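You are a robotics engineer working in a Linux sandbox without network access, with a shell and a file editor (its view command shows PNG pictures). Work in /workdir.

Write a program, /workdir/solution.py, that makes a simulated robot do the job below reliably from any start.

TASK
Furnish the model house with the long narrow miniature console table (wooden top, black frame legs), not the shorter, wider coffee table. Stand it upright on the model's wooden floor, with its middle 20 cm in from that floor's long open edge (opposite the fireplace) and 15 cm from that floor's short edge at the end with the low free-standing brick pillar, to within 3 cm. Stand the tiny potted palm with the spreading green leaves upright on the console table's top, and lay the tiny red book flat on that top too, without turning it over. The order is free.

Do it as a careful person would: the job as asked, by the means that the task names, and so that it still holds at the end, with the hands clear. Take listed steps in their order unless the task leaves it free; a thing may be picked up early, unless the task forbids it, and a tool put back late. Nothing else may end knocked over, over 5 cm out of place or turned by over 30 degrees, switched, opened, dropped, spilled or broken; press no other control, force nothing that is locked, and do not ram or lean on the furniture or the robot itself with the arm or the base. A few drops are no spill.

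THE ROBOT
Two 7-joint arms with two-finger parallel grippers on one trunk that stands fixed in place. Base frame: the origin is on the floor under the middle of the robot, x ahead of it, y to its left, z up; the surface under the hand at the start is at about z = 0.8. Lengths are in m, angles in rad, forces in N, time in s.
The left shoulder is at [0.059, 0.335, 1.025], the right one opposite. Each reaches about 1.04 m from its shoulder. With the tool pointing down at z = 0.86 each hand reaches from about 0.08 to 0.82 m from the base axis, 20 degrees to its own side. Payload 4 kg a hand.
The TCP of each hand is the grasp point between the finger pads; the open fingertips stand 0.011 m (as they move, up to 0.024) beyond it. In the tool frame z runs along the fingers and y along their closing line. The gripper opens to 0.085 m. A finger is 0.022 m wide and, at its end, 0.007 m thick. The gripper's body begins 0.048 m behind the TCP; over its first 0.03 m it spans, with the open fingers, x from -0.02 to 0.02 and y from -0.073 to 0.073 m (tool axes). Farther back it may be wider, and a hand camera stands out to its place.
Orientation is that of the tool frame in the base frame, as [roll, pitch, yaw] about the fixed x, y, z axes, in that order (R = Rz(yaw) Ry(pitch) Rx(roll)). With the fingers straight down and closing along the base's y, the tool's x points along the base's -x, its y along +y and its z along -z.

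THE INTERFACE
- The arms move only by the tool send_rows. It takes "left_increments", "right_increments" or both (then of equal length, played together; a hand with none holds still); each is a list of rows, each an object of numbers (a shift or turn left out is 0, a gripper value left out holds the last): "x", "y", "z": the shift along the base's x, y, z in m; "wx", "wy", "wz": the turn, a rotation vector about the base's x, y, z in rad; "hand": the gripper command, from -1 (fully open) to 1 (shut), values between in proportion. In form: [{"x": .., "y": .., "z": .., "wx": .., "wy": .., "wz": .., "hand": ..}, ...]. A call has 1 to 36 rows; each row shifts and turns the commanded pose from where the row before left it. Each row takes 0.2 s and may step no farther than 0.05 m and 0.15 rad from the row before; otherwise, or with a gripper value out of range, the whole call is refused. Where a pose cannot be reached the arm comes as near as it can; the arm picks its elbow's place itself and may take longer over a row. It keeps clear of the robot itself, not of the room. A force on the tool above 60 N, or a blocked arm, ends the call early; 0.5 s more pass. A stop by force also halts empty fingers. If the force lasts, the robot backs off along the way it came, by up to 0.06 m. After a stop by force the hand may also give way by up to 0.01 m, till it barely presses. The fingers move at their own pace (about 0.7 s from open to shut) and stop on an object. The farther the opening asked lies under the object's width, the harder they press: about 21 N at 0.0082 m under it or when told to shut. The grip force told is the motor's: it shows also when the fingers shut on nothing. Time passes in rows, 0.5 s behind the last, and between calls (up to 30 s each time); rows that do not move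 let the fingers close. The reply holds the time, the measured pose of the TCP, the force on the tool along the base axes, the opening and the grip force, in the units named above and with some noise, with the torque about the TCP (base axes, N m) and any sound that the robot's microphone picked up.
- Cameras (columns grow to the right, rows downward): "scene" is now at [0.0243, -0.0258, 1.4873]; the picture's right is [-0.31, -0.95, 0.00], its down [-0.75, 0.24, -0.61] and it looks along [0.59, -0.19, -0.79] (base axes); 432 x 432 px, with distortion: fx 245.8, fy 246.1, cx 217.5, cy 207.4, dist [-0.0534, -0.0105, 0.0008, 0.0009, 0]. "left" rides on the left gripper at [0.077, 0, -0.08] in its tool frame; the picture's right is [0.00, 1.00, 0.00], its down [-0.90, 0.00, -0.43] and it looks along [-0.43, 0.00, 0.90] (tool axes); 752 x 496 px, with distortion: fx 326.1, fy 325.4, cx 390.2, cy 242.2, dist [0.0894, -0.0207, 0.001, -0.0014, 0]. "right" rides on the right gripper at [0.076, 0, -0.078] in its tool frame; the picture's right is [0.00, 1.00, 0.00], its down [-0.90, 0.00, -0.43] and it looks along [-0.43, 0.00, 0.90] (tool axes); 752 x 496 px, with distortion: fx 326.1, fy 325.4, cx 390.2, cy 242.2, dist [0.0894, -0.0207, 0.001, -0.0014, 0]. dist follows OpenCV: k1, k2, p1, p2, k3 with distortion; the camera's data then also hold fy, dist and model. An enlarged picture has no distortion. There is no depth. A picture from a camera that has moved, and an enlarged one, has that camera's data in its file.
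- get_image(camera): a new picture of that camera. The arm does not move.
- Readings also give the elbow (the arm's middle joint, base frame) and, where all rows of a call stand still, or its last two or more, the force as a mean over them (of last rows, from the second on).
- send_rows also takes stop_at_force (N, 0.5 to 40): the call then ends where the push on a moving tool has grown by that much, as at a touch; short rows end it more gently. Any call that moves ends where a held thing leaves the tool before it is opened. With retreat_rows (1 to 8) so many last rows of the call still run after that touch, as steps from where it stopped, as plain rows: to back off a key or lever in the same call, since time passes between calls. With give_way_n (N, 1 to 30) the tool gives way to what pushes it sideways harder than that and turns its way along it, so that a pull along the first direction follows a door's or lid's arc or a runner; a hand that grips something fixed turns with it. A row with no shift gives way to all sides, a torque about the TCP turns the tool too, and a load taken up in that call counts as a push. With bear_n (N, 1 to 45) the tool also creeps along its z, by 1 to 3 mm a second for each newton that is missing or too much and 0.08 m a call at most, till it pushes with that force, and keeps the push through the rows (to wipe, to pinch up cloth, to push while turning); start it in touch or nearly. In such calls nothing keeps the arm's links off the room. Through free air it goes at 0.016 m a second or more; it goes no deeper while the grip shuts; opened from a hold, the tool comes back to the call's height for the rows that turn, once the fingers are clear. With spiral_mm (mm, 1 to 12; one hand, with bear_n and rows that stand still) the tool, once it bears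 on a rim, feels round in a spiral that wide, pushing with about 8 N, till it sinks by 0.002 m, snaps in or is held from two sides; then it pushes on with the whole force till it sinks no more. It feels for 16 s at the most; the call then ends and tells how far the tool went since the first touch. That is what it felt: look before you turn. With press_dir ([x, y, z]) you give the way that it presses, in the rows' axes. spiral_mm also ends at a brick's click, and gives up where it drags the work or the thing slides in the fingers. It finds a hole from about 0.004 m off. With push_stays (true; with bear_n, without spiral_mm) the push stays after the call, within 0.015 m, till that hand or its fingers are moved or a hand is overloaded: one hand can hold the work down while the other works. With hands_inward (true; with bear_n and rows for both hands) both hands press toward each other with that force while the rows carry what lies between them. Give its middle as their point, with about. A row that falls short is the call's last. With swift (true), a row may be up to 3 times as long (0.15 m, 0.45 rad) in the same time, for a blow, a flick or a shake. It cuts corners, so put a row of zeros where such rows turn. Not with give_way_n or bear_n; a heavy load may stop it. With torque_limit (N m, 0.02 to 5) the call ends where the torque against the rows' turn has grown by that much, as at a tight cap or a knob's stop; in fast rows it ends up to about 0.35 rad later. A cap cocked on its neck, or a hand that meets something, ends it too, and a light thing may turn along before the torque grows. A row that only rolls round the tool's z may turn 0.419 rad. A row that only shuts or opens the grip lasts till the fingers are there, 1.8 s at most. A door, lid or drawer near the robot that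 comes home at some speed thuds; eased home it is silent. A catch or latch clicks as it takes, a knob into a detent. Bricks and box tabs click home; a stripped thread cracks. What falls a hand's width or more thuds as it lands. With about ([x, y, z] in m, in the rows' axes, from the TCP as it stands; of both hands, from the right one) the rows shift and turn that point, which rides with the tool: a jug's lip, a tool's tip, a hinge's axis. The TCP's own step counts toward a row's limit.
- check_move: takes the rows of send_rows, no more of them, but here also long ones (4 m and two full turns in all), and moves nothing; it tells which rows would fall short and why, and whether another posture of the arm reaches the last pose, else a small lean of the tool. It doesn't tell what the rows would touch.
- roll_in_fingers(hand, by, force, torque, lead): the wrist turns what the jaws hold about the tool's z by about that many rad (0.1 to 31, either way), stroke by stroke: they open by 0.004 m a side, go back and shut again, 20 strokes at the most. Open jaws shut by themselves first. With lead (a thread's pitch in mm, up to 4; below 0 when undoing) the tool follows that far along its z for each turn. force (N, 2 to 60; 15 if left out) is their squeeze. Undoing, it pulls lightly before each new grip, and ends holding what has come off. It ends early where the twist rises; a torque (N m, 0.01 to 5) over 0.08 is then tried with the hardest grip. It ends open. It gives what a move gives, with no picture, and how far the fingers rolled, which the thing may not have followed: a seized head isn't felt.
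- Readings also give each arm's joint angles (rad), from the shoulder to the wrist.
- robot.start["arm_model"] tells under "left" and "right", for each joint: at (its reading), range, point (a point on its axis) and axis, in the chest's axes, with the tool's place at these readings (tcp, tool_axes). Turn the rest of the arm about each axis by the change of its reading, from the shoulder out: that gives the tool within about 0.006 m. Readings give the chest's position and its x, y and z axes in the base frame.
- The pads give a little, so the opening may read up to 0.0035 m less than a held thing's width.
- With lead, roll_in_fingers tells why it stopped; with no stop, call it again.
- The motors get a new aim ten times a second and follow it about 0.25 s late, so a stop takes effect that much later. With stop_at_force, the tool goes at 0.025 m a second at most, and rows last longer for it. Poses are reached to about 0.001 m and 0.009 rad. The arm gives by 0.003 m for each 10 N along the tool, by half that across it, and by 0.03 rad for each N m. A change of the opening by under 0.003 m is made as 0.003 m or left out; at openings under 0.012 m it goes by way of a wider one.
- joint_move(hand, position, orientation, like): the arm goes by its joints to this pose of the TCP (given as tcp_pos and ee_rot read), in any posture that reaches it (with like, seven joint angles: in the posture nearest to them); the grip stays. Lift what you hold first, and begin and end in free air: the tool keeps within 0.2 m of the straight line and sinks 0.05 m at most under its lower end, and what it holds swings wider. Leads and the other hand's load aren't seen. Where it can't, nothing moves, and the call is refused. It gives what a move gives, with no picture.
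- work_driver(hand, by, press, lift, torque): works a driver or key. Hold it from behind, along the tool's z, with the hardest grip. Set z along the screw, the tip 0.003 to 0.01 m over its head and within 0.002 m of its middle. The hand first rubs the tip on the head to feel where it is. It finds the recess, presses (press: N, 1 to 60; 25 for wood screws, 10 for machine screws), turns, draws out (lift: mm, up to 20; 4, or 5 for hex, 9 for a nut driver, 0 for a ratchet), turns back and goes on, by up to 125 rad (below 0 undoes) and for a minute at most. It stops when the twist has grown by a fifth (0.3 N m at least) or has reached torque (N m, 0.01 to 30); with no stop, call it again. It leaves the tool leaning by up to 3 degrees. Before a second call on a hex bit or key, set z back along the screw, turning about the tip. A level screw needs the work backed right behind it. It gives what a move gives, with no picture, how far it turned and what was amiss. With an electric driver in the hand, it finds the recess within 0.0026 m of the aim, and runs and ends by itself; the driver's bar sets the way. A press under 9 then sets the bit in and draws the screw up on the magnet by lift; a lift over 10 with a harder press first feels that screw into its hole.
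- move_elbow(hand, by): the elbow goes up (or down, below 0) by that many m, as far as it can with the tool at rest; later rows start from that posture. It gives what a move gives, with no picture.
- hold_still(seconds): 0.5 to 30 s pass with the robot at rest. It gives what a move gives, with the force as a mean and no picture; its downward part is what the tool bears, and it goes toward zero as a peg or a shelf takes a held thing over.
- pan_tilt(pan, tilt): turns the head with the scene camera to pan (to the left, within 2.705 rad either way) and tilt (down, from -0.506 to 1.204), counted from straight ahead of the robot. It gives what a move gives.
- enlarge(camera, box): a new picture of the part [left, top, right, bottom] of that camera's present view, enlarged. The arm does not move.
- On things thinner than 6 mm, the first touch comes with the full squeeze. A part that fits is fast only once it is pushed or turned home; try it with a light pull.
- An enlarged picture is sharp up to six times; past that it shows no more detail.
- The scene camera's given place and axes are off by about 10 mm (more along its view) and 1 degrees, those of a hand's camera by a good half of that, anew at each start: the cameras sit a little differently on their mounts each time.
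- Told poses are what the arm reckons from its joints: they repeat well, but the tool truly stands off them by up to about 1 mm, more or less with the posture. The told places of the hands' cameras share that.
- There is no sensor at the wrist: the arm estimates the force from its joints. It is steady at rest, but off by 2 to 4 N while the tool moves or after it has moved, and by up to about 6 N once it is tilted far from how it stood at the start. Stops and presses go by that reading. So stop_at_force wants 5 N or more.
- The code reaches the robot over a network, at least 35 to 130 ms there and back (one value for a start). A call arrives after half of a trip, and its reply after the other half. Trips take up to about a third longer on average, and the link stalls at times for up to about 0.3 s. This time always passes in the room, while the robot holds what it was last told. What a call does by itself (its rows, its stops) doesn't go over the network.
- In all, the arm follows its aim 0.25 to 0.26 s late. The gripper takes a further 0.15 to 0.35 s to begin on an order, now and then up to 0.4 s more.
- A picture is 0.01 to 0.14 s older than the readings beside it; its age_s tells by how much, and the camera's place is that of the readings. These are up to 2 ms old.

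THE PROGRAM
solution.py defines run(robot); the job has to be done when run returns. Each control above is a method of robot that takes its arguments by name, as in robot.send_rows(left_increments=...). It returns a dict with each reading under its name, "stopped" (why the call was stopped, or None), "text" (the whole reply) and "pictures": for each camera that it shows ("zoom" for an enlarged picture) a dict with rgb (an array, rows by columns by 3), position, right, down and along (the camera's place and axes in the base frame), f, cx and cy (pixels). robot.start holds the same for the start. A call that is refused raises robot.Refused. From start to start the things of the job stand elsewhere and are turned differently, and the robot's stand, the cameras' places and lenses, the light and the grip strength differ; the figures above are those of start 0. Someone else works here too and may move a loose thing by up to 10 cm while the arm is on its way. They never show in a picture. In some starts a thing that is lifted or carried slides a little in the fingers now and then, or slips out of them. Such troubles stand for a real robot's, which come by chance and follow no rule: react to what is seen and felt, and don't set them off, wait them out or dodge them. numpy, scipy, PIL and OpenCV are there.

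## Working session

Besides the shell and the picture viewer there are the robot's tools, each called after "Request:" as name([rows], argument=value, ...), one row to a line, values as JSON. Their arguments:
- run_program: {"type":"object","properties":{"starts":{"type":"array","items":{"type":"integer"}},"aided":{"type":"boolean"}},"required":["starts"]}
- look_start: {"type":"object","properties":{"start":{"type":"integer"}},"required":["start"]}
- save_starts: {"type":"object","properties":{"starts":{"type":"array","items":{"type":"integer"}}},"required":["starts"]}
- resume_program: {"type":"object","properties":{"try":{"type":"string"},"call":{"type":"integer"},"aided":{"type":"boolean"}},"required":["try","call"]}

Start 0 reads:
t: 0.0
left_tcp_pos: [0.4824, 0.2501, 1.0466]
left_ee_rot: [-3.142, -0.002, -3.14]
left_contact_force: [0.0, 0.0, 0.0]
left_wrist_torque: [0.0, 0.0, 0.0]
left_width: 0.0851
left_gripper_force: 0.1
left_joint angles: [-0.119, 0.332, -0.424, 1.487, 0.138, 1.354, 2.826]
left_elbow: [0.1929, 0.3521, 1.423]
right_tcp_pos: [0.4395, -0.1329, 1.0924]
right_ee_rot: [3.14, 0.0, -3.14]
right_contact_force: [0.0, 0.0, 0.0]
right_wrist_torque: [0.0, 0.0, 0.0]
right_width: 0.0851
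right_gripper_force: 0.1
right_joint angles: [0.061, 0.333, -0.602, 1.367, 0.185, 1.497, 2.492]
right_elbow: [0.194, -0.328, 1.424]
chest position: [0.0, 0.0001, 1.0248]
chest axes: [[1.0, 0.0, 0.0], [0.0, 1.0, 0.0], [0.0, 0.0, 1.0]]
head pan, tilt: [-0.311, 0.909]
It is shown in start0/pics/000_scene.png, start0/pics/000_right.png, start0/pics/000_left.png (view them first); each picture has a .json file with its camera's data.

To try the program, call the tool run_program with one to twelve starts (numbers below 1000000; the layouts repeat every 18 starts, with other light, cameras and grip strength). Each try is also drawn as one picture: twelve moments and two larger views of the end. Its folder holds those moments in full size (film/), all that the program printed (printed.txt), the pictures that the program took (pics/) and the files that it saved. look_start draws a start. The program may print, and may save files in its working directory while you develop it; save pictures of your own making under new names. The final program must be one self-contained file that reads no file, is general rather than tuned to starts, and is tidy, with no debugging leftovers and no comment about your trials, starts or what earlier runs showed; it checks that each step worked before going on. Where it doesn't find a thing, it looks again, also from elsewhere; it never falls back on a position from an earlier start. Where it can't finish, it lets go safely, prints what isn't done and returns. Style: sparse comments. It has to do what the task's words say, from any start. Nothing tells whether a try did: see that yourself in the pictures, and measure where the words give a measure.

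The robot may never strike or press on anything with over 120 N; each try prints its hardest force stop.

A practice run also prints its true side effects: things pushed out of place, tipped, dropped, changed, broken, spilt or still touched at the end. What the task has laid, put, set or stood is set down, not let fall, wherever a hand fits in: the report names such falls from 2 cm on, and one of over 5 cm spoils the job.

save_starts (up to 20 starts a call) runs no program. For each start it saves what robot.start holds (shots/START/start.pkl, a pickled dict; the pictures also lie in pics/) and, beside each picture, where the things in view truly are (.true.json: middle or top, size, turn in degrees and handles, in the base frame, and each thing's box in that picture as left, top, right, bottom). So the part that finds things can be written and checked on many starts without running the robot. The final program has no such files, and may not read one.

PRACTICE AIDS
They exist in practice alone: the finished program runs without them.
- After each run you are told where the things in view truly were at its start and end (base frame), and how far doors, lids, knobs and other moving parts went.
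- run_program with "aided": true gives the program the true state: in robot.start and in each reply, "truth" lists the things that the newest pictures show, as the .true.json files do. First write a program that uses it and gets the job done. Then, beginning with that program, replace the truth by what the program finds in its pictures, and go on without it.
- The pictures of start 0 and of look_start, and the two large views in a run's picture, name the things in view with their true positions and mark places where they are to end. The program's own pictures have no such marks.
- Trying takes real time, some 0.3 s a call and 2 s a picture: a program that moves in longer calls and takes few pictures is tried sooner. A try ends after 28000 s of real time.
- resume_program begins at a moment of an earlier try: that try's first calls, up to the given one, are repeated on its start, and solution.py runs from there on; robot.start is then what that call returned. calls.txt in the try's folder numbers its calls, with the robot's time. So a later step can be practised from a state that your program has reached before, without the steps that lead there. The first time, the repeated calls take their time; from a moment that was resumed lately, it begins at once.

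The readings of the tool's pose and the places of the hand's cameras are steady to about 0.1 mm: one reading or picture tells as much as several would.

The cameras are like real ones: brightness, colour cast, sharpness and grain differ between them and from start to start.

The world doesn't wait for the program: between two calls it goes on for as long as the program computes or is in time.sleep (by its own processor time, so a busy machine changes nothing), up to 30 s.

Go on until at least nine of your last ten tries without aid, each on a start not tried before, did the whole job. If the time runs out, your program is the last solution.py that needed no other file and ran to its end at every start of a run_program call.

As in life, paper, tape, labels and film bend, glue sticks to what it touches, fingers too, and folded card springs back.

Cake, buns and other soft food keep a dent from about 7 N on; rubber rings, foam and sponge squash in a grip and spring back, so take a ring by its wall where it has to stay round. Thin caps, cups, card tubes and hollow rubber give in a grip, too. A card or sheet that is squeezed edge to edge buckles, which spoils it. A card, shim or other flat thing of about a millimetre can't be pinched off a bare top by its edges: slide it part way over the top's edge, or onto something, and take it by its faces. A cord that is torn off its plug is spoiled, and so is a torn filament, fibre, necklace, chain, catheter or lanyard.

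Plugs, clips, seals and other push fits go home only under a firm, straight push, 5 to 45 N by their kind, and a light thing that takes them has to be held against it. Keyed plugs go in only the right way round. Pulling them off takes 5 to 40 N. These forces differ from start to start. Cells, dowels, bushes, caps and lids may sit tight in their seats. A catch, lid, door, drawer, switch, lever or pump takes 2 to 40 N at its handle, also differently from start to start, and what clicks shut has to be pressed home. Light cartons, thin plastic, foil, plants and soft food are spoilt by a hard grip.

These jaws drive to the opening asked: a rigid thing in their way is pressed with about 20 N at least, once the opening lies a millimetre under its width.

```bash
cd /workdir; ls -laR . | head -50; cat start0/pics/*.json; nproc; python3 -V; pip list 2>/dev/null
```

```text
.:
total 16
drwxr-xr-x  4 agent agent 4096 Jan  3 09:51 .
drwxr-xr-x 22 root  root  4096 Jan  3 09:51 ..
drwxr-xr-x  2 agent agent 4096 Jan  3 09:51 pics
drwxr-xr-x  3 agent agent 4096 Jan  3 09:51 start0

./pics:
total 8
drwxr-xr-x 2 agent agent 4096 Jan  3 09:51 .
drwxr-xr-x 4 agent agent 4096 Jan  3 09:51 ..

./start0:
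total 12
drwxr-xr-x 3 agent agent 4096 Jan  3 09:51 .
drwxr-xr-x 4 agent agent 4096 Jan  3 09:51 ..
drwxr-xr-x 2 agent agent 4096 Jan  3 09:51 pics

./start0/pics:
total 1328
drwxr-xr-x 2 agent agent   4096 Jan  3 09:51 .
drwxr-xr-x 3 agent agent   4096 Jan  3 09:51 ..
-rw-r--r-- 1 agent agent    273 Jan  1  1970 000_left.json
-rw-r--r-- 1 agent agent 453714 Jan  1  1970 000_left.png
-rw-r--r-- 1 agent agent    272 Jan  1  1970 000_right.json
-rw-r--r-- 1 agent agent 589416 Jan  1  1970 000_right.png
-rw-r--r-- 1 agent agent    277 Jan  1  1970 000_scene.json
-rw-r--r-- 1 agent agent 294778 Jan  1  1970 000_scene.png
{"position": [0.4054, 0.2511, 1.1268], "right": [-0.0009, 1.0, 0.0017], "down": [0.9037, 0.0001, 0.4281], "along": [0.4281, 0.0019, -0.9037], "f": 326.1, "cx": 390.2, "cy": 242.2, "fy": 325.4, "dist": [0.0894, -0.0207, 0.001, -0.0014, 0], "model": "radial", "age_s": 0.025}{"position": [0.3639, -0.1331, 1.171], "right": [-0.002, 1.0, 0.0026], "down": [0.9032, 0.0007, 0.4292], "along": [0.4292, 0.0032, -0.9032], "f": 326.1, "cx": 390.2, "cy": 242.2, "fy": 325.4, "dist": [0.0894, -0.0207, 0.001, -0.0014, 0], "model": "radial", "age_s": 0.025}{"position": [0.0243, -0.0258, 1.4873], "right": [-0.3058, -0.9521, 0.0], "down": [-0.7509, 0.2411, -0.6149], "along": [0.5854, -0.188, -0.7886], "f": 245.8, "cx": 217.5, "cy": 207.4, "fy": 246.1, "dist": [-0.0534, -0.0105, 0.0008, 0.0009, 0], "model": "radial", "age_s": 0.05}2
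Python 3.13.15
```

View /workdir/start0/pics/000_scene.png

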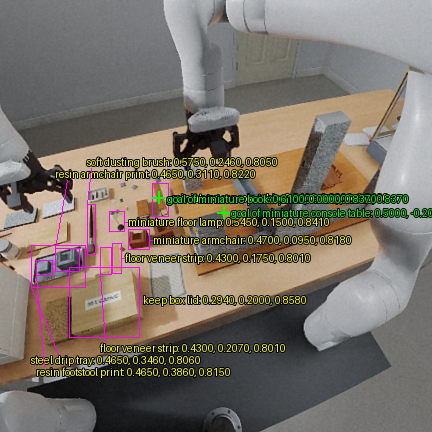

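View /workdir/start0/pics/000_right.png

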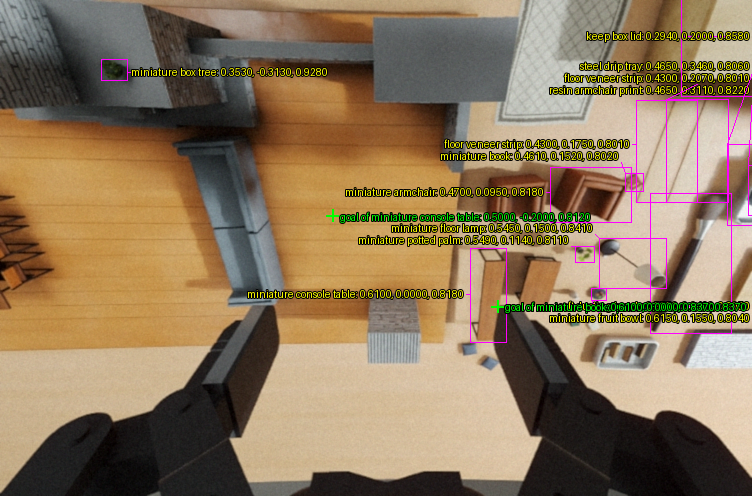

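View /workdir/start0/pics/000_left.png

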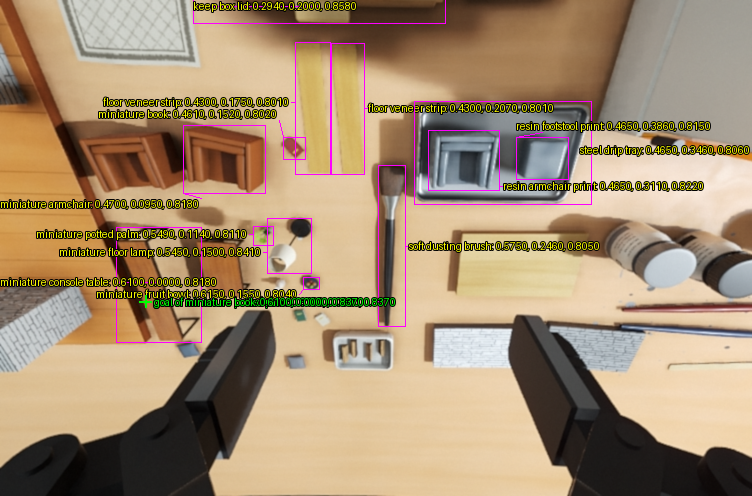

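Request:
save_starts(starts=[0,1,2,3,4,5,6,7,8,9,10,11,12,13,14,15,16,17])

```text
shots/0: start.pkl, pics/000_scene.true.json, pics/000_right.true.json, pics/000_left.true.json
shots/1: start.pkl, pics/000_scene.true.json, pics/000_right.true.json, pics/000_left.true.json
shots/2: start.pkl, pics/000_scene.true.json, pics/000_right.true.json, pics/000_left.true.json
shots/3: start.pkl, pics/000_scene.true.json, pics/000_right.true.json, pics/000_left.true.json
shots/4: start.pkl, pics/000_scene.true.json, pics/000_right.true.json, pics/000_left.true.json
shots/5: start.pkl, pics/000_scene.true.json, pics/000_right.true.json, pics/000_left.true.json
shots/6: start.pkl, pics/000_scene.true.json, pics/000_right.true.json, pics/000_left.true.json
shots/7: start.pkl, pics/000_scene.true.json, pics/000_right.true.json, pics/000_left.true.json
shots/8: start.pkl, pics/000_scene.true.json, pics/000_right.true.json, pics/000_left.true.json
shots/9: start.pkl, pics/000_scene.true.json, pics/000_right.true.json, pics/000_left.true.json
shots/10: start.pkl, pics/000_scene.true.json, pics/000_right.true.json, pics/000_left.true.json
shots/11: start.pkl, pics/000_scene.true.json, pics/000_right.true.json, pics/000_left.true.json
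shots/12: start.pkl, pics/000_scene.true.json, pics/000_right.true.json, pics/000_left.true.json
shots/13: start.pkl, pics/000_scene.true.json, pics/000_right.true.json, pics/000_left.true.json
shots/14: start.pkl, pics/000_scene.true.json, pics/000_right.true.json, pics/000_left.true.json
shots/15: start.pkl, pics/000_scene.true.json, pics/000_right.true.json, pics/000_left.true.json
shots/16: start.pkl, pics/000_scene.true.json, pics/000_right.true.json, pics/000_left.true.json
shots/17: start.pkl, pics/000_scene.true.json, pics/000_right.true.json, pics/000_left.true.json
```

```bash
cd /workdir; ls -R shots/0; for c in scene right left; do echo $c; cat shots/0/pics/000_$c.true.json; echo; done; python3 -c "
import pickle
s=pickle.load(open('shots/0/start.pkl','rb'))
for k,v in s.items():
    if k=='pictures':
        for c,p in v.items(): print(c,{a:(b if a!='rgb' else b.shape) for a,b in p.items()})
    else: print(k,repr(v))
"; python3 -c "import cv2,scipy,numpy,PIL;print(cv2.__version__,scipy.__version__,numpy.__version__,PIL.__version__)"; python3 -c "import matplotlib"; python3 -c "import sklearn"; python3 -c "import torch"; which gcc g++; free -g
```

```text
shots/0:
pics
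start.pkl

shots/0/pics:
000_left.json
000_left.png
000_left.true.json
000_right.json
000_right.png
000_right.true.json
000_scene.json
000_scene.png
000_scene.true.json
scene
{"time_s": 0.0, "things": [{"name": "miniature console table", "centre": [0.61, 0.0, 0.818], "size": [0.024, 0.124, 0.037], "yaw": 92.0, "tilt": 0, "foot_top_z": [0.8, 0.837], "box": [152, 183, 168, 216]}, {"name": "model right room floor", "top": [0.485, -0.15, 0.812], "size": [0.13, 0.22], "yaw": 90.0}, {"name": "miniature potted palm", "centre": [0.549, 0.114, 0.811], "size": [0.021, 0.017, 0.021], "yaw": -29.0, "tilt": 0, "foot_top_z": [0.8, 0.821]}, {"name": "miniature console top", "top": [0.61, 0.0, 0.837], "size": [0.022, 0.12], "yaw": 92.0}, {"name": "miniature book", "centre": [0.461, 0.152, 0.802], "size": [0.012, 0.016, 0.004], "yaw": -50.0, "tilt": 0, "foot_top_z": [0.8, 0.803]}, {"name": "resin armchair print", "centre": [0.465, 0.311, 0.822], "size": [0.046, 0.054, 0.036], "yaw": -180.0, "tilt": 0, "foot_top_z": [0.804, 0.84], "box": [55, 248, 79, 271]}, {"name": "miniature floor lamp", "centre": [0.545, 0.15, 0.841], "size": [0.022, 0.022, 0.083], "yaw": 90.0, "tilt": 0, "foot_top_z": [0.8, 0.883], "box": [109, 211, 124, 231]}, {"name": "soft dusting brush", "centre": [0.575, 0.246, 0.805], "size": [0.2, 0.026, 0.011], "yaw": 179.0, "tilt": 0, "foot_top_z": [0.8, 0.811], "box": [87, 204, 95, 254]}, {"name": "floor veneer strip", "centre": [0.43, 0.207, 0.801], "size": [0.11, 0.021, 0.002], "yaw": -178.0, "tilt": 0, "foot_top_z": [0.8, 0.801], "box": [100, 247, 111, 274]}, {"name": "miniature box tree", "centre": [0.353, -0.313, 0.928], "size": [0.011, 0.011, 0.012], "yaw": 90.0, "tilt": 0, "foot_top_z": [0.922, 0.934]}, {"name": "floor veneer strip", "centre": [0.43, 0.175, 0.801], "size":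 [0.11, 0.021, 0.002], "yaw": -180.0, "tilt": 0, "foot_top_z": [0.8, 0.801], "box": [112, 243, 121, 273]}, {"name": "steel drip tray", "centre": [0.465, 0.346, 0.806], "size": [0.15, 0.09, 0.012], "yaw": 90.0, "tilt": 0, "foot_top_z": [0.8, 0.812], "box": [31, 245, 85, 287]}, {"name": "resin footstool print", "centre": [0.465, 0.386, 0.815], "size": [0.034, 0.034, 0.022], "yaw": -180.0, "tilt": 0, "foot_top_z": [0.804, 0.826], "box": [36, 260, 52, 275]}, {"name": "keep box lid", "centre": [0.294, 0.2, 0.858], "handles": [[0.362, 0.2, 0.858]], "moves": "turns", "axis": [0.0, -1.0, 0.0], "pivot": [0.229, 0.2, 0.855], "now": -0.0, "shut_open": [0.0, 105.0], "box": [69, 267, 139, 337]}, {"name": "miniature armchair", "centre": [0.47, 0.095, 0.818], "size": [0.046, 0.054, 0.036], "yaw": 170.0, "tilt": 0, "foot_top_z": [0.8, 0.836], "box": [128, 229, 149, 249]}, {"name": "miniature fruit bowl", "centre": [0.615, 0.155, 0.804], "size": [0.018, 0.018, 0.008], "yaw": 90.0, "tilt": 0, "foot_top_z": [0.8, 0.808]}]}
right
{"time_s": 0.0, "things": [{"name": "miniature console table", "centre": [0.61, 0.0, 0.818], "size": [0.024, 0.124, 0.037], "yaw": 92.0, "tilt": 0, "foot_top_z": [0.8, 0.837], "box": [470, 248, 506, 342]}, {"name": "model right room floor", "top": [0.485, -0.15, 0.812], "size": [0.13, 0.22], "yaw": 90.0}, {"name": "miniature potted palm", "centre": [0.549, 0.114, 0.811], "size": [0.021, 0.017, 0.021], "yaw": -29.0, "tilt": 0, "foot_top_z": [0.8, 0.821], "box": [575, 246, 594, 262]}, {"name": "miniature console top", "top": [0.61, 0.0, 0.837], "size": [0.022, 0.12], "yaw": 92.0}, {"name": "miniature book", "centre": [0.461, 0.152, 0.802], "size": [0.012, 0.016, 0.004], "yaw": -50.0, "tilt": 0, "foot_top_z": [0.8, 0.803], "box": [625, 173, 643, 191]}, {"name": "resin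 armchair print", "centre": [0.465, 0.311, 0.822], "size": [0.046, 0.054, 0.036], "yaw": -180.0, "tilt": 0, "foot_top_z": [0.804, 0.84], "box": [748, 165, 788, 215]}, {"name": "miniature floor lamp", "centre": [0.545, 0.15, 0.841], "size": [0.022, 0.022, 0.083], "yaw": 90.0, "tilt": 0, "foot_top_z": [0.8, 0.883], "box": [599, 238, 666, 288]}, {"name": "soft dusting brush", "centre": [0.575, 0.246, 0.805], "size": [0.2, 0.026, 0.011], "yaw": 179.0, "tilt": 0, "foot_top_z": [0.8, 0.811], "box": [650, 193, 731, 333]}, {"name": "floor veneer strip", "centre": [0.43, 0.207, 0.801], "size": [0.11, 0.021, 0.002], "yaw": -178.0, "tilt": 0, "foot_top_z": [0.8, 0.801], "box": [666, 99, 728, 202]}, {"name": "miniature box tree", "centre": [0.353, -0.313, 0.928], "size": [0.011, 0.011, 0.012], "yaw": 90.0, "tilt": 0, "foot_top_z": [0.922, 0.934], "box": [101, 59, 127, 80]}, {"name": "floor veneer strip", "centre": [0.43, 0.175, 0.801], "size": [0.11, 0.021, 0.002], "yaw": -180.0, "tilt": 0, "foot_top_z": [0.8, 0.801], "box": [636, 100, 697, 202]}, {"name": "steel drip tray", "centre": [0.465, 0.346, 0.806], "size": [0.15, 0.09, 0.012], "yaw": 90.0, "tilt": 0, "foot_top_z": [0.8, 0.812], "box": [727, 144, 788, 225]}, {"name": "resin footstool print", "centre": [0.465, 0.386, 0.815], "size": [0.034, 0.034, 0.022], "yaw": -180.0, "tilt": 0, "foot_top_z": [0.804, 0.826]}, {"name": "keep box lid", "centre": [0.294, 0.2, 0.858], "handles": [[0.362, 0.2, 0.858]], "moves": "turns", "axis": [0.0, -1.0, 0.0], "pivot": [0.229, 0.2, 0.855], "now": -0.0, "shut_open": [0.0, 105.0], "box": [681, -23, 792, 96]}, {"name": "miniature armchair", "centre": [0.47, 0.095, 0.818], "size": [0.046, 0.054, 0.036], "yaw": 170.0, "tilt": 0, "foot_top_z": [0.8, 0.836], "box": [550, 167, 631, 222]}, {"name": "miniature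 fruit bowl", "centre": [0.615, 0.155, 0.804], "size": [0.018, 0.018, 0.008], "yaw": 90.0, "tilt": 0, "foot_top_z": [0.8, 0.808], "box": [591, 288, 606, 300]}]}
left
{"time_s": 0.0, "things": [{"name": "miniature console table", "centre": [0.61, 0.0, 0.818], "size": [0.024, 0.124, 0.037], "yaw": 92.0, "tilt": 0, "foot_top_z": [0.8, 0.837], "box": [116, 227, 201, 342]}, {"name": "model right room floor", "top": [0.485, -0.15, 0.812], "size": [0.13, 0.22], "yaw": 90.0}, {"name": "miniature potted palm", "centre": [0.549, 0.114, 0.811], "size": [0.021, 0.017, 0.021], "yaw": -29.0, "tilt": 0, "foot_top_z": [0.8, 0.821], "box": [253, 226, 273, 245]}, {"name": "miniature console top", "top": [0.61, 0.0, 0.837], "size": [0.022, 0.12], "yaw": 92.0}, {"name": "miniature book", "centre": [0.461, 0.152, 0.802], "size": [0.012, 0.016, 0.004], "yaw": -50.0, "tilt": 0, "foot_top_z": [0.8, 0.803], "box": [283, 137, 305, 159]}, {"name": "resin armchair print", "centre": [0.465, 0.311, 0.822], "size": [0.046, 0.054, 0.036], "yaw": -180.0, "tilt": 0, "foot_top_z": [0.804, 0.84], "box": [428, 130, 499, 190]}, {"name": "miniature floor lamp", "centre": [0.545, 0.15, 0.841], "size": [0.022, 0.022, 0.083], "yaw": 90.0, "tilt": 0, "foot_top_z": [0.8, 0.883], "box": [267, 218, 311, 273]}, {"name": "soft dusting brush", "centre": [0.575, 0.246, 0.805], "size": [0.2, 0.026, 0.011], "yaw": 179.0, "tilt": 0, "foot_top_z": [0.8, 0.811], "box": [378, 165, 405, 326]}, {"name": "floor veneer strip", "centre": [0.43, 0.207, 0.801], "size": [0.11, 0.021, 0.002], "yaw": -178.0, "tilt": 0, "foot_top_z": [0.8, 0.801], "box": [331, 43, 364, 174]}, {"name": "miniature box tree", "centre": [0.353, -0.313, 0.928], "size": [0.011, 0.011, 0.012], "yaw": 90.0, "tilt": 0, "foot_top_z": [0.922, 0.934]}, {"name": "floor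 veneer strip", "centre": [0.43, 0.175, 0.801], "size": [0.11, 0.021, 0.002], "yaw": -180.0, "tilt": 0, "foot_top_z": [0.8, 0.801], "box": [295, 42, 330, 174]}, {"name": "steel drip tray", "centre": [0.465, 0.346, 0.806], "size": [0.15, 0.09, 0.012], "yaw": 90.0, "tilt": 0, "foot_top_z": [0.8, 0.812], "box": [414, 101, 591, 204]}, {"name": "resin footstool print", "centre": [0.465, 0.386, 0.815], "size": [0.034, 0.034, 0.022], "yaw": -180.0, "tilt": 0, "foot_top_z": [0.804, 0.826], "box": [516, 137, 568, 179]}, {"name": "keep box lid", "centre": [0.294, 0.2, 0.858], "handles": [[0.362, 0.2, 0.858]], "moves": "turns", "axis": [0.0, -1.0, 0.0], "pivot": [0.229, 0.2, 0.855], "now": -0.0, "shut_open": [0.0, 105.0], "box": [193, -16, 445, 23]}, {"name": "miniature armchair", "centre": [0.47, 0.095, 0.818], "size": [0.046, 0.054, 0.036], "yaw": 170.0, "tilt": 0, "foot_top_z": [0.8, 0.836], "box": [183, 125, 265, 193]}, {"name": "miniature fruit bowl", "centre": [0.615, 0.155, 0.804], "size": [0.018, 0.018, 0.008], "yaw": 90.0, "tilt": 0, "foot_top_z": [0.8, 0.808], "box": [303, 277, 319, 289]}]}
stopped None
text 't: 0.0\nleft_tcp_pos: [0.4824, 0.2501, 1.0466]\nleft_ee_rot: [-3.142, -0.002, -3.14]\nleft_contact_force: [0.0, 0.0, 0.0]\nleft_wrist_torque: [0.0, 0.0, 0.0]\nleft_width: 0.0851\nleft_gripper_force: 0.1\nleft_joint angles: [-0.119, 0.332, -0.424, 1.487, 0.138, 1.354, 2.826]\nleft_elbow: [0.1929, 0.3521, 1.423]\nright_tcp_pos: [0.4395, -0.1329, 1.0924]\nright_ee_rot: [3.14, 0.0, -3.14]\nright_contact_force: [0.0, 0.0, 0.0]\nright_wrist_torque: [0.0, 0.0, 0.0]\nright_width: 0.0851\nright_gripper_force: 0.1\nright_joint angles: [0.061, 0.333, -0.602, 1.367, 0.185, 1.497, 2.492]\nright_elbow: [0.194, -0.328, 1.424]\nchest position: [0.0, 0.0001, 1.0248]\nchest axes: [[1.0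, 0.0, 0.0], [0.0, 1.0, 0.0], [0.0, 0.0, 1.0]]\nhead pan, tilt: [-0.311, 0.909]'
t 0.0
left_tcp_pos [0.4824, 0.2501, 1.0466]
left_ee_rot [-3.142, -0.002, -3.14]
left_contact_force [0.0, 0.0, 0.0]
left_wrist_torque [0.0, 0.0, 0.0]
left_width 0.0851
left_gripper_force 0.1
left_joint angles [-0.119, 0.332, -0.424, 1.487, 0.138, 1.354, 2.826]
left_elbow [0.1929, 0.3521, 1.423]
right_tcp_pos [0.4395, -0.1329, 1.0924]
right_ee_rot [3.14, 0.0, -3.14]
right_contact_force [0.0, 0.0, 0.0]
right_wrist_torque [0.0, 0.0, 0.0]
right_width 0.0851
right_gripper_force 0.1
right_joint angles [0.061, 0.333, -0.602, 1.367, 0.185, 1.497, 2.492]
right_elbow [0.194, -0.328, 1.424]
chest position [0.0, 0.0001, 1.0248]
chest axes [[1.0, 0.0, 0.0], [0.0, 1.0, 0.0], [0.0, 0.0, 1.0]]
head pan, tilt [-0.311, 0.909]
scene {'position': array([ 0.0243, -0.0258,  1.4873]), 'right': array([-0.3058, -0.9521,  0.    ]), 'down': array([-0.7509,  0.2411, -0.6149]), 'along': array([ 0.5854, -0.188 , -0.7886]), 'f': 245.8, 'cx': 217.5, 'cy': 207.4, 'fy': 246.1, 'dist': array([-0.0534, -0.0105,  0.0008,  0.0009,  0.    ]), 'model': 'radial', 'age_s': 0.05, 'rgb': (432, 432, 3)}
right {'position': array([ 0.3639, -0.1331,  1.171 ]), 'right': array([-0.002 ,  1.    ,  0.0026]), 'down': array([9.032e-01, 7.000e-04, 4.292e-01]), 'along': array([ 0.4292,  0.0032, -0.9032]), 'f': 326.1, 'cx': 390.2, 'cy': 242.2, 'fy': 325.4, 'dist': array([ 0.0894, -0.0207,  0.001 , -0.0014,  0.    ]), 'model': 'radial', 'age_s': 0.025, 'rgb': (496, 752, 3)}
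left {'position': array([0.4054, 0.2511, 1.1268]), 'right': array([-9.0e-04,  1.0e+00,  1.7e-03]), 'down': array([9.037e-01, 1.000e-04, 4.281e-01]), 'along': array([ 0.4281,  0.0019, -0.9037]), 'f': 326.1, 'cx': 390.2, 'cy': 242.2, 'fy': 325.4, 'dist': array([ 0.0894, -0.0207,  0.001 , -0.0014,  0.    ]), 'model': 'radial', 'age_s': 0.025, 'rgb': (496, 752, 3)}
arm_model {'left': {'at': [-0.11833, 0.33231, -0.42394, 1.48667, 0.13718, 1.3542, 2.82569], 'range': [[-3.05433, 3.05433], [-2.19911, 2.19911], [-3.05433, 3.05433], [0.03491, 2.53073], [-3.05433, 3.05433], [-2.04204, 2.04204], [-3.05433, 3.05433]], 'point': [[0.06, 0.33, -0.1284], [0.0594, 0.3353, 0.0], [0.1268, 0.3498, 0.1989], [0.1931, 0.3518, 0.3986], [0.3848, 0.2827, 0.3543], [0.4831, 0.2505, 0.3313], [0.4827, 0.2503, 0.1638]], 'axis': [[0.0, 0.0, -1.0], [-0.1181, 0.993, 0.0], [0.3239, 0.0385, 0.9453], [0.2786, 0.951, -0.1342], [0.9282, -0.3025, -0.2168], [0.3097, 0.9508, -0.0007], [-0.002, -0.0001, -1.0]], 'slides': [False, False, False, False, False, False, False], 'tcp': [0.4824, 0.2503, 0.0218], 'tool_axes': [[-1.0, -0.001, 0.002], [-0.001, 1.0, -0.0001], [-0.002, -0.0001, -1.0]]}, 'right': {'at': [0.06126, 0.33301, -0.60161, 1.36747, 0.18535, 1.49749, 2.49285], 'range': [[-3.05433, 3.05433], [-2.19911, 2.19911], [-3.05433, 3.05433], [0.03491, 2.53073], [-3.05433, 3.05433], [-2.04204, 2.04204], [-3.05433, 3.05433]], 'point': [[0.06, -0.33, -0.1284], [0.0603, -0.3354, 0.0], [0.1293, -0.3375, 0.1988], [0.1942, -0.3283, 0.3988], [0.3559, -0.1973, 0.3848], [0.4399, -0.1332, 0.3771], [0.4397, -0.1329, 0.2096]], 'axis': [[0.0, 0.0, 1.0], [-0.0612, 0.9981, 0.0], [-0.3262, -0.02, -0.9451], [-0.5843, 0.7901, 0.185], [-0.7936, -0.604, 0.073], [-0.6056, 0.7958, 0.0011], [0.0005, -0.001, 1.0]], 'slides': [False, False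, False, False, False, False, False], 'tcp': [0.4396, -0.1328, 0.0676], 'tool_axes': [[-1.0, -0.0018, 0.0005], [-0.0018, 1.0, 0.001], [-0.0005, 0.001, -1.0]]}}
4.12.0 1.16.1 2.3.5 12.3.0
               total        used        free      shared  buff/cache   available
Mem:               3           0           3           0           0           3
Swap:              0           0           0Traceback (most recent call last):
  File "<string>", line 1, in <module>
    import matplotlib
ModuleNotFoundError: No module named 'matplotlib'
Traceback (most recent call last):
  File "<string>", line 1, in <module>
    import sklearn
ModuleNotFoundError: No module named 'sklearn'
Traceback (most recent call last):
  File "<string>", line 1, in <module>
    import torch
ModuleNotFoundError: No module named 'torch'
which: no gcc in (/usr/local/sbin:/usr/local/bin:/usr/sbin:/usr/bin:/sbin:/bin)
which: no g++ in (/usr/local/sbin:/usr/local/bin:/usr/sbin:/usr/bin:/sbin:/bin)
```

```bash
cd /workdir; mkdir -p tmp; cat > tmp/a.py <<'E'
import pickle,json,numpy as np,cv2
ims={c:[] for c in ['scene','left','right']}
for i in range(18):
    s=pickle.load(open(f'shots/{i}/start.pkl','rb'))
    th={}
    for c in ims:
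        for t in json.load(open(f'shots/{i}/pics/000_{c}.true.json'))['things']: th[t['name']]=t
        im=s['pictures'][c]['rgb'][:,:,::-1].copy()
        cv2.putText(im,str(i),(5,20),0,.7,(0,255,255),2)
        ims[c].append(im)
    print(i,s['left_tcp_pos'],s['right_tcp_pos'],s['head pan, tilt'],s['chest position'])
    for n in ['miniature console table','miniature potted palm','miniature book','model right room floor','miniature floor lamp','miniature armchair','miniature box tree','miniature fruit bowl']:
        t=th.get(n)
        if t: print('   ',n,t.get('centre',t.get('top')),t['size'],t['yaw'],t.get('tilt'),t.get('foot_top_z'))
    print('    others',[n for n in th if n not in ['miniature console table','miniature potted palm','miniature book','model right room floor','miniature floor lamp','miniature armchair','miniature box tree','miniature fruit bowl','resin armchair print','soft dusting brush','floor veneer strip','steel drip tray','resin footstool print','keep box lid','miniature console top']])
def grid(l,n): return np.vstack([np.hstack(l[i:i+n]) for i in range(0,len(l),n)])
cv2.imwrite('tmp/scene_a.png',grid(ims['scene'][:9],3));cv2.imwrite('tmp/scene_b.png',grid(ims['scene'][9:],3))
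for k in range(3):
    cv2.imwrite(f'tmp/hand_{k}.png',np.vstack([np.hstack([ims['right'][i],ims['left'][i]]) for i in range(k*3,k*3+3)]))
E
python3 tmp/a.py
```

```text
0 [0.4824, 0.2501, 1.0466] [0.4395, -0.1329, 1.0924] [-0.311, 0.909] [0.0, 0.0001, 1.0248]
    miniature console table [0.61, 0.0, 0.818] [0.024, 0.124, 0.037] 92.0 0 [0.8, 0.837]
    miniature potted palm [0.549, 0.114, 0.811] [0.021, 0.017, 0.021] -29.0 0 [0.8, 0.821]
    miniature book [0.461, 0.152, 0.802] [0.012, 0.016, 0.004] -50.0 0 [0.8, 0.803]
    model right room floor [0.485, -0.15, 0.812] [0.13, 0.22] 90.0 None None
    miniature floor lamp [0.545, 0.15, 0.841] [0.022, 0.022, 0.083] 90.0 0 [0.8, 0.883]
    miniature armchair [0.47, 0.095, 0.818] [0.046, 0.054, 0.036] 170.0 0 [0.8, 0.836]
    miniature box tree [0.353, -0.313, 0.928] [0.011, 0.011, 0.012] 90.0 0 [0.922, 0.934]
    miniature fruit bowl [0.615, 0.155, 0.804] [0.018, 0.018, 0.008] 90.0 0 [0.8, 0.808]
    others []
1 [0.4669, 0.2787, 1.0424] [0.4432, -0.123, 1.0822] [0.237, 0.956] [-0.0, 0.0001, 1.0249]
    miniature console table [0.625, 0.047, 0.818] [0.024, 0.124, 0.037] 92.0 0 [0.8, 0.837]
    miniature potted palm [0.651, 0.094, 0.811] [0.021, 0.017, 0.021] -167.0 0 [0.8, 0.821]
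    miniature book [0.529, 0.161, 0.802] [0.012, 0.016, 0.004] -22.0 0 [0.8, 0.803]
    model right room floor [0.485, -0.1, 0.812] [0.13, 0.22] 90.0 None None
    miniature floor lamp [0.545, 0.2, 0.841] [0.022, 0.022, 0.083] 90.0 0 [0.8, 0.883]
    miniature armchair [0.47, 0.145, 0.818] [0.046, 0.054, 0.036] 170.0 0 [0.8, 0.836]
    miniature box tree [0.353, -0.263, 0.928] [0.011, 0.011, 0.012] 90.0 0 [0.922, 0.934]
    others ['wooden keep box']
2 [0.4544, 0.2984, 1.1222] [0.4403, -0.1343, 1.1149] [0.218, 0.956] [0.0001, 0.0, 1.0248]
    miniature console table [0.557, 0.082, 0.818] [0.024, 0.124, 0.037] 92.0 0 [0.8, 0.837]
    miniature potted palm [0.517, 0.291, 0.811] [0.021, 0.017, 0.021] 74.0 0 [0.8, 0.821]
    miniature book [0.473, 0.162, 0.802] [0.012, 0.016, 0.004] -39.0 0 [0.8, 0.803]
    model right room floor [0.435, -0.05, 0.812] [0.13, 0.22] 90.0 None None
    miniature floor lamp [0.495, 0.25, 0.841] [0.022, 0.022, 0.083] 90.0 0 [0.8, 0.883]
    miniature armchair [0.42, 0.195, 0.818] [0.046, 0.054, 0.036] 170.0 0 [0.8, 0.836]
    miniature box tree [0.303, -0.213, 0.928] [0.011, 0.011, 0.012] 90.0 0 [0.922, 0.934]
    others ['miniature grey sofa', 'model house', 'miniature log']
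3 [0.4166, 0.1948, 1.0811] [0.4311, -0.1615, 1.1208] [-0.199, 1.101] [-0.0, -0.0002, 1.0248]
    miniature console table [0.61, 0.029, 0.818] [0.024, 0.124, 0.037] 92.0 0 [0.8, 0.837]
    miniature potted palm [0.424, 0.078, 0.811] [0.021, 0.017, 0.021] -79.0 0 [0.8, 0.821]
    miniature book [0.598, 0.068, 0.802] [0.012, 0.016, 0.004] -146.0 0 [0.8, 0.803]
    model right room floor [0.485, -0.1, 0.812] [0.13, 0.22] 90.0 None None
    miniature floor lamp [0.545, 0.2, 0.841] [0.022, 0.022, 0.083] 90.0 0 [0.8, 0.883]
    miniature armchair [0.475, 0.065, 0.818] [0.046, 0.054, 0.036] -175.0 0 [0.8, 0.836]
    miniature box tree [0.353, -0.263, 0.928] [0.011, 0.011, 0.012] 90.0 0 [0.922, 0.934]
    others ['wooden keep box', 'miniature rug', 'miniature grey sofa']
4 [0.4617, 0.2871, 1.0931] [0.4283, -0.1656, 1.0815] [0.049, 0.815] [0.0, 0.0, 1.0246]
    miniature console table [0.56, 0.0, 0.818] [0.024, 0.124, 0.037] 92.0 0 [0.8, 0.837]
    miniature potted palm [0.453, 0.194, 0.811] [0.021, 0.017, 0.021] -157.0 0 [0.8, 0.821]
    miniature book [0.499, 0.293, 0.802] [0.012, 0.016, 0.004] 137.0 0 [0.8, 0.803]
    model right room floor [0.435, -0.15, 0.812] [0.13, 0.22] 90.0 None None
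    miniature floor lamp [0.495, 0.15, 0.841] [0.022, 0.022, 0.083] 90.0 0 [0.8, 0.883]
    others ['miniature grey sofa', 'curing box door', 'miniature log']
5 [0.4509, 0.3037, 1.0862] [0.453, -0.0759, 1.1144] [0.305, 0.976] [0.0001, -0.0, 1.0247]
    miniature console table [0.579, 0.095, 0.818] [0.024, 0.124, 0.037] 92.0 0 [0.8, 0.837]
    miniature potted palm [0.504, 0.303, 0.811] [0.021, 0.017, 0.021] 149.0 0 [0.8, 0.821]
    miniature book [0.593, 0.305, 0.802] [0.012, 0.016, 0.004] 45.0 0 [0.8, 0.803]
    model right room floor [0.435, -0.05, 0.812] [0.13, 0.22] 90.0 None None
    miniature floor lamp [0.495, 0.25, 0.841] [0.022, 0.022, 0.083] 90.0 0 [0.8, 0.883]
    miniature armchair [0.42, 0.195, 0.818] [0.046, 0.054, 0.036] 170.0 0 [0.8, 0.836]
    miniature fruit bowl [0.565, 0.255, 0.804] [0.018, 0.018, 0.008] 90.0 0 [0.8, 0.808]
    others ['miniature vase', 'miniature grey sofa', 'miniature coffee table']
6 [0.4082, 0.2125, 1.0825] [0.4463, -0.1092, 1.0665] [0.0, 1.154] [-0.0, 0.0001, 1.0247]
    miniature console table [0.531, 0.056, 0.818] [0.024, 0.124, 0.037] 92.0 0 [0.8, 0.837]
    miniature potted palm [0.529, 0.164, 0.811] [0.021, 0.017, 0.021] -67.0 0 [0.8, 0.821]
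    miniature book [0.447, 0.232, 0.802] [0.012, 0.016, 0.004] -103.0 0 [0.8, 0.803]
    model right room floor [0.435, -0.1, 0.812] [0.13, 0.22] 90.0 None None
    miniature floor lamp [0.495, 0.2, 0.841] [0.022, 0.022, 0.083] 90.0 0 [0.8, 0.883]
    miniature armchair [0.425, 0.065, 0.818] [0.046, 0.054, 0.036] -175.0 0 [0.8, 0.836]
    others ['miniature grey sofa', 'miniature log']
7 [0.4677, 0.2764, 1.0622] [0.4443, -0.1189, 1.0483] [0.15, 0.841] [0.0, -0.0, 1.0248]
    miniature console table [0.629, 0.084, 0.818] [0.024, 0.124, 0.037] 92.0 0 [0.8, 0.837]
    miniature potted palm [0.536, 0.212, 0.811] [0.021, 0.017, 0.021] -107.0 0 [0.8, 0.821]
    miniature book [0.591, 0.121, 0.802] [0.012, 0.016, 0.004] 39.0 0 [0.8, 0.803]
    model right room floor [0.485, -0.05, 0.812] [0.13, 0.22] 90.0 None None
    miniature floor lamp [0.545, 0.25, 0.841] [0.022, 0.022, 0.083] 90.0 0 [0.8, 0.883]
    miniature armchair [0.475, 0.115, 0.818] [0.046, 0.054, 0.036] -175.0 0 [0.8, 0.836]
    miniature box tree [0.353, -0.213, 0.928] [0.011, 0.011, 0.012] 90.0 0 [0.922, 0.934]
    others ['miniature grey sofa', 'model house']
8 [0.4612, 0.2877, 1.0665] [0.4458, -0.1131, 1.1073] [0.099, 0.932] [0.0002, 0.0001, 1.0248]
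    miniature console table [0.571, 0.043, 0.818] [0.024, 0.124, 0.037] 92.0 0 [0.8, 0.837]
    miniature potted palm [0.473, 0.243, 0.811] [0.021, 0.017, 0.021] -49.0 0 [0.8, 0.821]
    miniature book [0.508, 0.338, 0.802] [0.012, 0.016, 0.004] 52.0 0 [0.8, 0.803]
    model right room floor [0.435, -0.1, 0.812] [0.13, 0.22] 90.0 None None
    miniature floor lamp [0.495, 0.2, 0.841] [0.022, 0.022, 0.083] 90.0 0 [0.8, 0.883]
    miniature armchair [0.42, 0.145, 0.818] [0.046, 0.054, 0.036] 170.0 0 [0.8, 0.836]
    miniature fruit bowl [0.565, 0.205, 0.804] [0.018, 0.018, 0.008] 90.0 0 [0.8, 0.808]
    others ['miniature vase']
9 [0.4612, 0.2872, 1.0308] [0.4535, -0.0758, 1.0625] [0.183, 0.817] [-0.0001, 0.0, 1.0249]
    miniature console table [0.56, 0.05, 0.818] [0.024, 0.124, 0.037] 92.0 0 [0.8, 0.837]
    miniature potted palm [0.489, 0.254, 0.811] [0.021, 0.017, 0.021] -70.0 0 [0.8, 0.821]
    miniature book [0.647, 0.19, 0.802] [0.012, 0.016, 0.004] -86.0 0 [0.8, 0.803]
    model right room floor [0.435, -0.1, 0.812] [0.13, 0.22] 90.0 None None
    miniature floor lamp [0.495, 0.2, 0.841] [0.022, 0.022, 0.083] 90.0 0 [0.8, 0.883]
    miniature armchair [0.42, 0.145, 0.818] [0.046, 0.054, 0.036] 170.0 0 [0.8, 0.836]
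    miniature fruit bowl [0.565, 0.205, 0.804] [0.018, 0.018, 0.008] 90.0 0 [0.8, 0.808]
    others ['miniature vase']
10 [0.384, 0.253, 1.1127] [0.4458, -0.1125, 1.0778] [0.274, 0.881] [-0.0, 0.0, 1.0245]
    miniature console table [0.581, 0.063, 0.818] [0.024, 0.124, 0.037] 92.0 0 [0.8, 0.837]
    miniature potted palm [0.641, 0.248, 0.811] [0.021, 0.017, 0.021] 46.0 0 [0.8, 0.821]
    miniature book [0.588, 0.253, 0.802] [0.012, 0.016, 0.004] -72.0 0 [0.8, 0.803]
    model right room floor [0.485, -0.1, 0.812] [0.13, 0.22] 90.0 None None
    miniature floor lamp [0.545, 0.2, 0.841] [0.022, 0.022, 0.083] 90.0 0 [0.8, 0.883]
    miniature armchair [0.47, 0.145, 0.818] [0.046, 0.054, 0.036] 170.0 0 [0.8, 0.836]
    miniature box tree [0.353, -0.263, 0.928] [0.011, 0.011, 0.012] 90.0 0 [0.922, 0.934]
    others ['miniature grey sofa', 'wooden keep box', 'model house']
11 [0.3919, 0.2406, 1.1211] [0.4376, -0.1416, 1.0948] [-0.12, 0.97] [0.0001, -0.0001, 1.0247]
    miniature console table [0.529, 0.032, 0.818] [0.024, 0.124, 0.037] 92.0 0 [0.8, 0.837]
    miniature potted palm [0.617, 0.135, 0.811] [0.021, 0.017, 0.021] -120.0 0 [0.8, 0.821]
    miniature book [0.449, 0.225, 0.802] [0.012, 0.016, 0.004] 119.0 0 [0.8, 0.803]
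    model right room floor [0.435, -0.1, 0.812] [0.13, 0.22] 90.0 None None
    miniature floor lamp [0.495, 0.2, 0.841] [0.022, 0.022, 0.083] 90.0 0 [0.8, 0.883]
    miniature box tree [0.303, -0.263, 0.928] [0.011, 0.011, 0.012] 90.0 0 [0.922, 0.934]
    others ['miniature grey sofa', 'miniature log', 'model house']
12 [0.5596, 0.4359, 1.0231] [0.4497, -0.0957, 1.0833] [0.311, 1.03] [-0.0001, -0.0, 1.0248]
    miniature console table [0.557, 0.085, 0.818] [0.024, 0.124, 0.037] 92.0 0 [0.8, 0.837]
    miniature potted palm [0.706, 0.18, 0.811] [0.021, 0.017, 0.021] -168.0 0 [0.8, 0.821]
    miniature book [0.394, 0.253, 0.802] [0.012, 0.016, 0.004] -104.0 0 [0.8, 0.803]
    model right room floor [0.435, -0.05, 0.812] [0.13, 0.22] 90.0 None None
    others ['plywood floor panel', 'white brick panel', 'grey paint pot lid', 'miniature log', 'grey paint pot', 'log dish']
13 [0.4556, 0.2955, 1.0968] [0.4236, -0.1789, 1.0683] [-0.023, 1.091] [-0.0002, 0.0, 1.025]
    miniature console table [0.588, 0.039, 0.818] [0.024, 0.124, 0.037] 92.0 0 [0.8, 0.837]
    miniature potted palm [0.7, 0.092, 0.811] [0.021, 0.017, 0.021] 161.0 0 [0.8, 0.821]
    miniature book [0.585, 0.22, 0.802] [0.012, 0.016, 0.004] 97.0 0 [0.8, 0.803]
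    model right room floor [0.485, -0.1, 0.812] [0.13, 0.22] 90.0 None None
    miniature floor lamp [0.545, 0.2, 0.841] [0.022, 0.022, 0.083] 90.0 0 [0.8, 0.883]
    miniature box tree [0.353, -0.263, 0.928] [0.011, 0.011, 0.012] 90.0 0 [0.922, 0.934]
    others ['miniature grey sofa', 'model house']
14 [0.4325, 0.1558, 1.0638] [0.4714, -0.2684, 1.0367] [-0.136, 1.0] [-0.0001, -0.0, 1.0249]
    miniature console table [0.595, -0.02, 0.818] [0.024, 0.124, 0.037] 92.0 0 [0.8, 0.837]
    miniature potted palm [0.699, 0.128, 0.811] [0.021, 0.017, 0.021] 124.0 0 [0.8, 0.821]
    miniature book [0.557, 0.019, 0.802] [0.012, 0.016, 0.004] -38.0 0 [0.8, 0.803]
    model right room floor [0.485, -0.15, 0.812] [0.13, 0.22] 90.0 None None
    miniature floor lamp [0.545, 0.15, 0.841] [0.022, 0.022, 0.083] 90.0 0 [0.8, 0.883]
    miniature armchair [0.47, 0.095, 0.818] [0.046, 0.054, 0.036] 170.0 0 [0.8, 0.836]
    miniature box tree [0.353, -0.313, 0.928] [0.011, 0.011, 0.012] 90.0 0 [0.922, 0.934]
    others ['miniature grey sofa', 'model house', 'miniature log']
15 [0.4935, 0.2277, 1.0526] [0.4241, -0.1775, 1.1186] [-0.017, 1.112] [-0.0002, 0.0001, 1.0248]
    miniature console table [0.56, 0.013, 0.818] [0.024, 0.124, 0.037] 92.0 0 [0.8, 0.837]
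    miniature potted palm [0.638, 0.135, 0.811] [0.021, 0.017, 0.021] 30.0 0 [0.8, 0.821]
    miniature book [0.62, 0.164, 0.802] [0.012, 0.016, 0.004] 125.0 0 [0.8, 0.803]
    model right room floor [0.435, -0.15, 0.812] [0.13, 0.22] 90.0 None None
    miniature floor lamp [0.495, 0.15, 0.841] [0.022, 0.022, 0.083] 90.0 0 [0.8, 0.883]
    miniature armchair [0.42, 0.095, 0.818] [0.046, 0.054, 0.036] 170.0 0 [0.8, 0.836]
    miniature box tree [0.303, -0.313, 0.928] [0.011, 0.011, 0.012] 90.0 0 [0.922, 0.934]
    miniature fruit bowl [0.565, 0.155, 0.804] [0.018, 0.018, 0.008] 90.0 0 [0.8, 0.808]
    others ['miniature vase']
16 [0.4681, 0.2755, 1.0679] [0.5211, -0.1562, 1.0371] [0.243, 0.988] [-0.0001, -0.0, 1.0247]
    miniature console table [0.541, 0.248, 0.818] [0.024, 0.124, 0.037] 92.0 0 [0.8, 0.837]
    miniature potted palm [0.619, 0.059, 0.811] [0.021, 0.017, 0.021] 58.0 0 [0.8, 0.821]
    miniature book [0.617, 0.023, 0.802] [0.012, 0.016, 0.004] -90.0 0 [0.8, 0.803]
    model right room floor [0.435, -0.1, 0.812] [0.13, 0.22] 90.0 None None
    miniature floor lamp [0.495, 0.2, 0.841] [0.022, 0.022, 0.083] 90.0 0 [0.8, 0.883]
    miniature armchair [0.42, 0.145, 0.818] [0.046, 0.054, 0.036] 170.0 0 [0.8, 0.836]
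    miniature fruit bowl [0.565, 0.205, 0.804] [0.018, 0.018, 0.008] 90.0 0 [0.8, 0.808]
    others ['miniature grey sofa', 'model house', 'miniature vase']
17 [0.4898, 0.2363, 1.0221] [0.4335, -0.1537, 1.1211] [-0.047, 1.059] [0.0001, -0.0001, 1.0249]
    miniature console table [0.625, -0.02, 0.818] [0.024, 0.124, 0.037] 92.0 0 [0.8, 0.837]
    miniature potted palm [0.54, 0.012, 0.811] [0.021, 0.017, 0.021] 179.0 0 [0.8, 0.821]
    miniature book [0.645, 0.146, 0.802] [0.012, 0.016, 0.004] -13.0 0 [0.8, 0.803]
    model right room floor [0.485, -0.15, 0.812] [0.13, 0.22] 90.0 None None
    miniature floor lamp [0.545, 0.15, 0.841] [0.022, 0.022, 0.083] 90.0 0 [0.8, 0.883]
    miniature armchair [0.47, 0.095, 0.818] [0.046, 0.054, 0.036] 170.0 0 [0.8, 0.836]
    miniature box tree [0.353, -0.313, 0.928] [0.011, 0.011, 0.012] 90.0 0 [0.922, 0.934]
    miniature fruit bowl [0.615, 0.155, 0.804] [0.018, 0.018, 0.008] 90.0 0 [0.8, 0.808]
    others []
```

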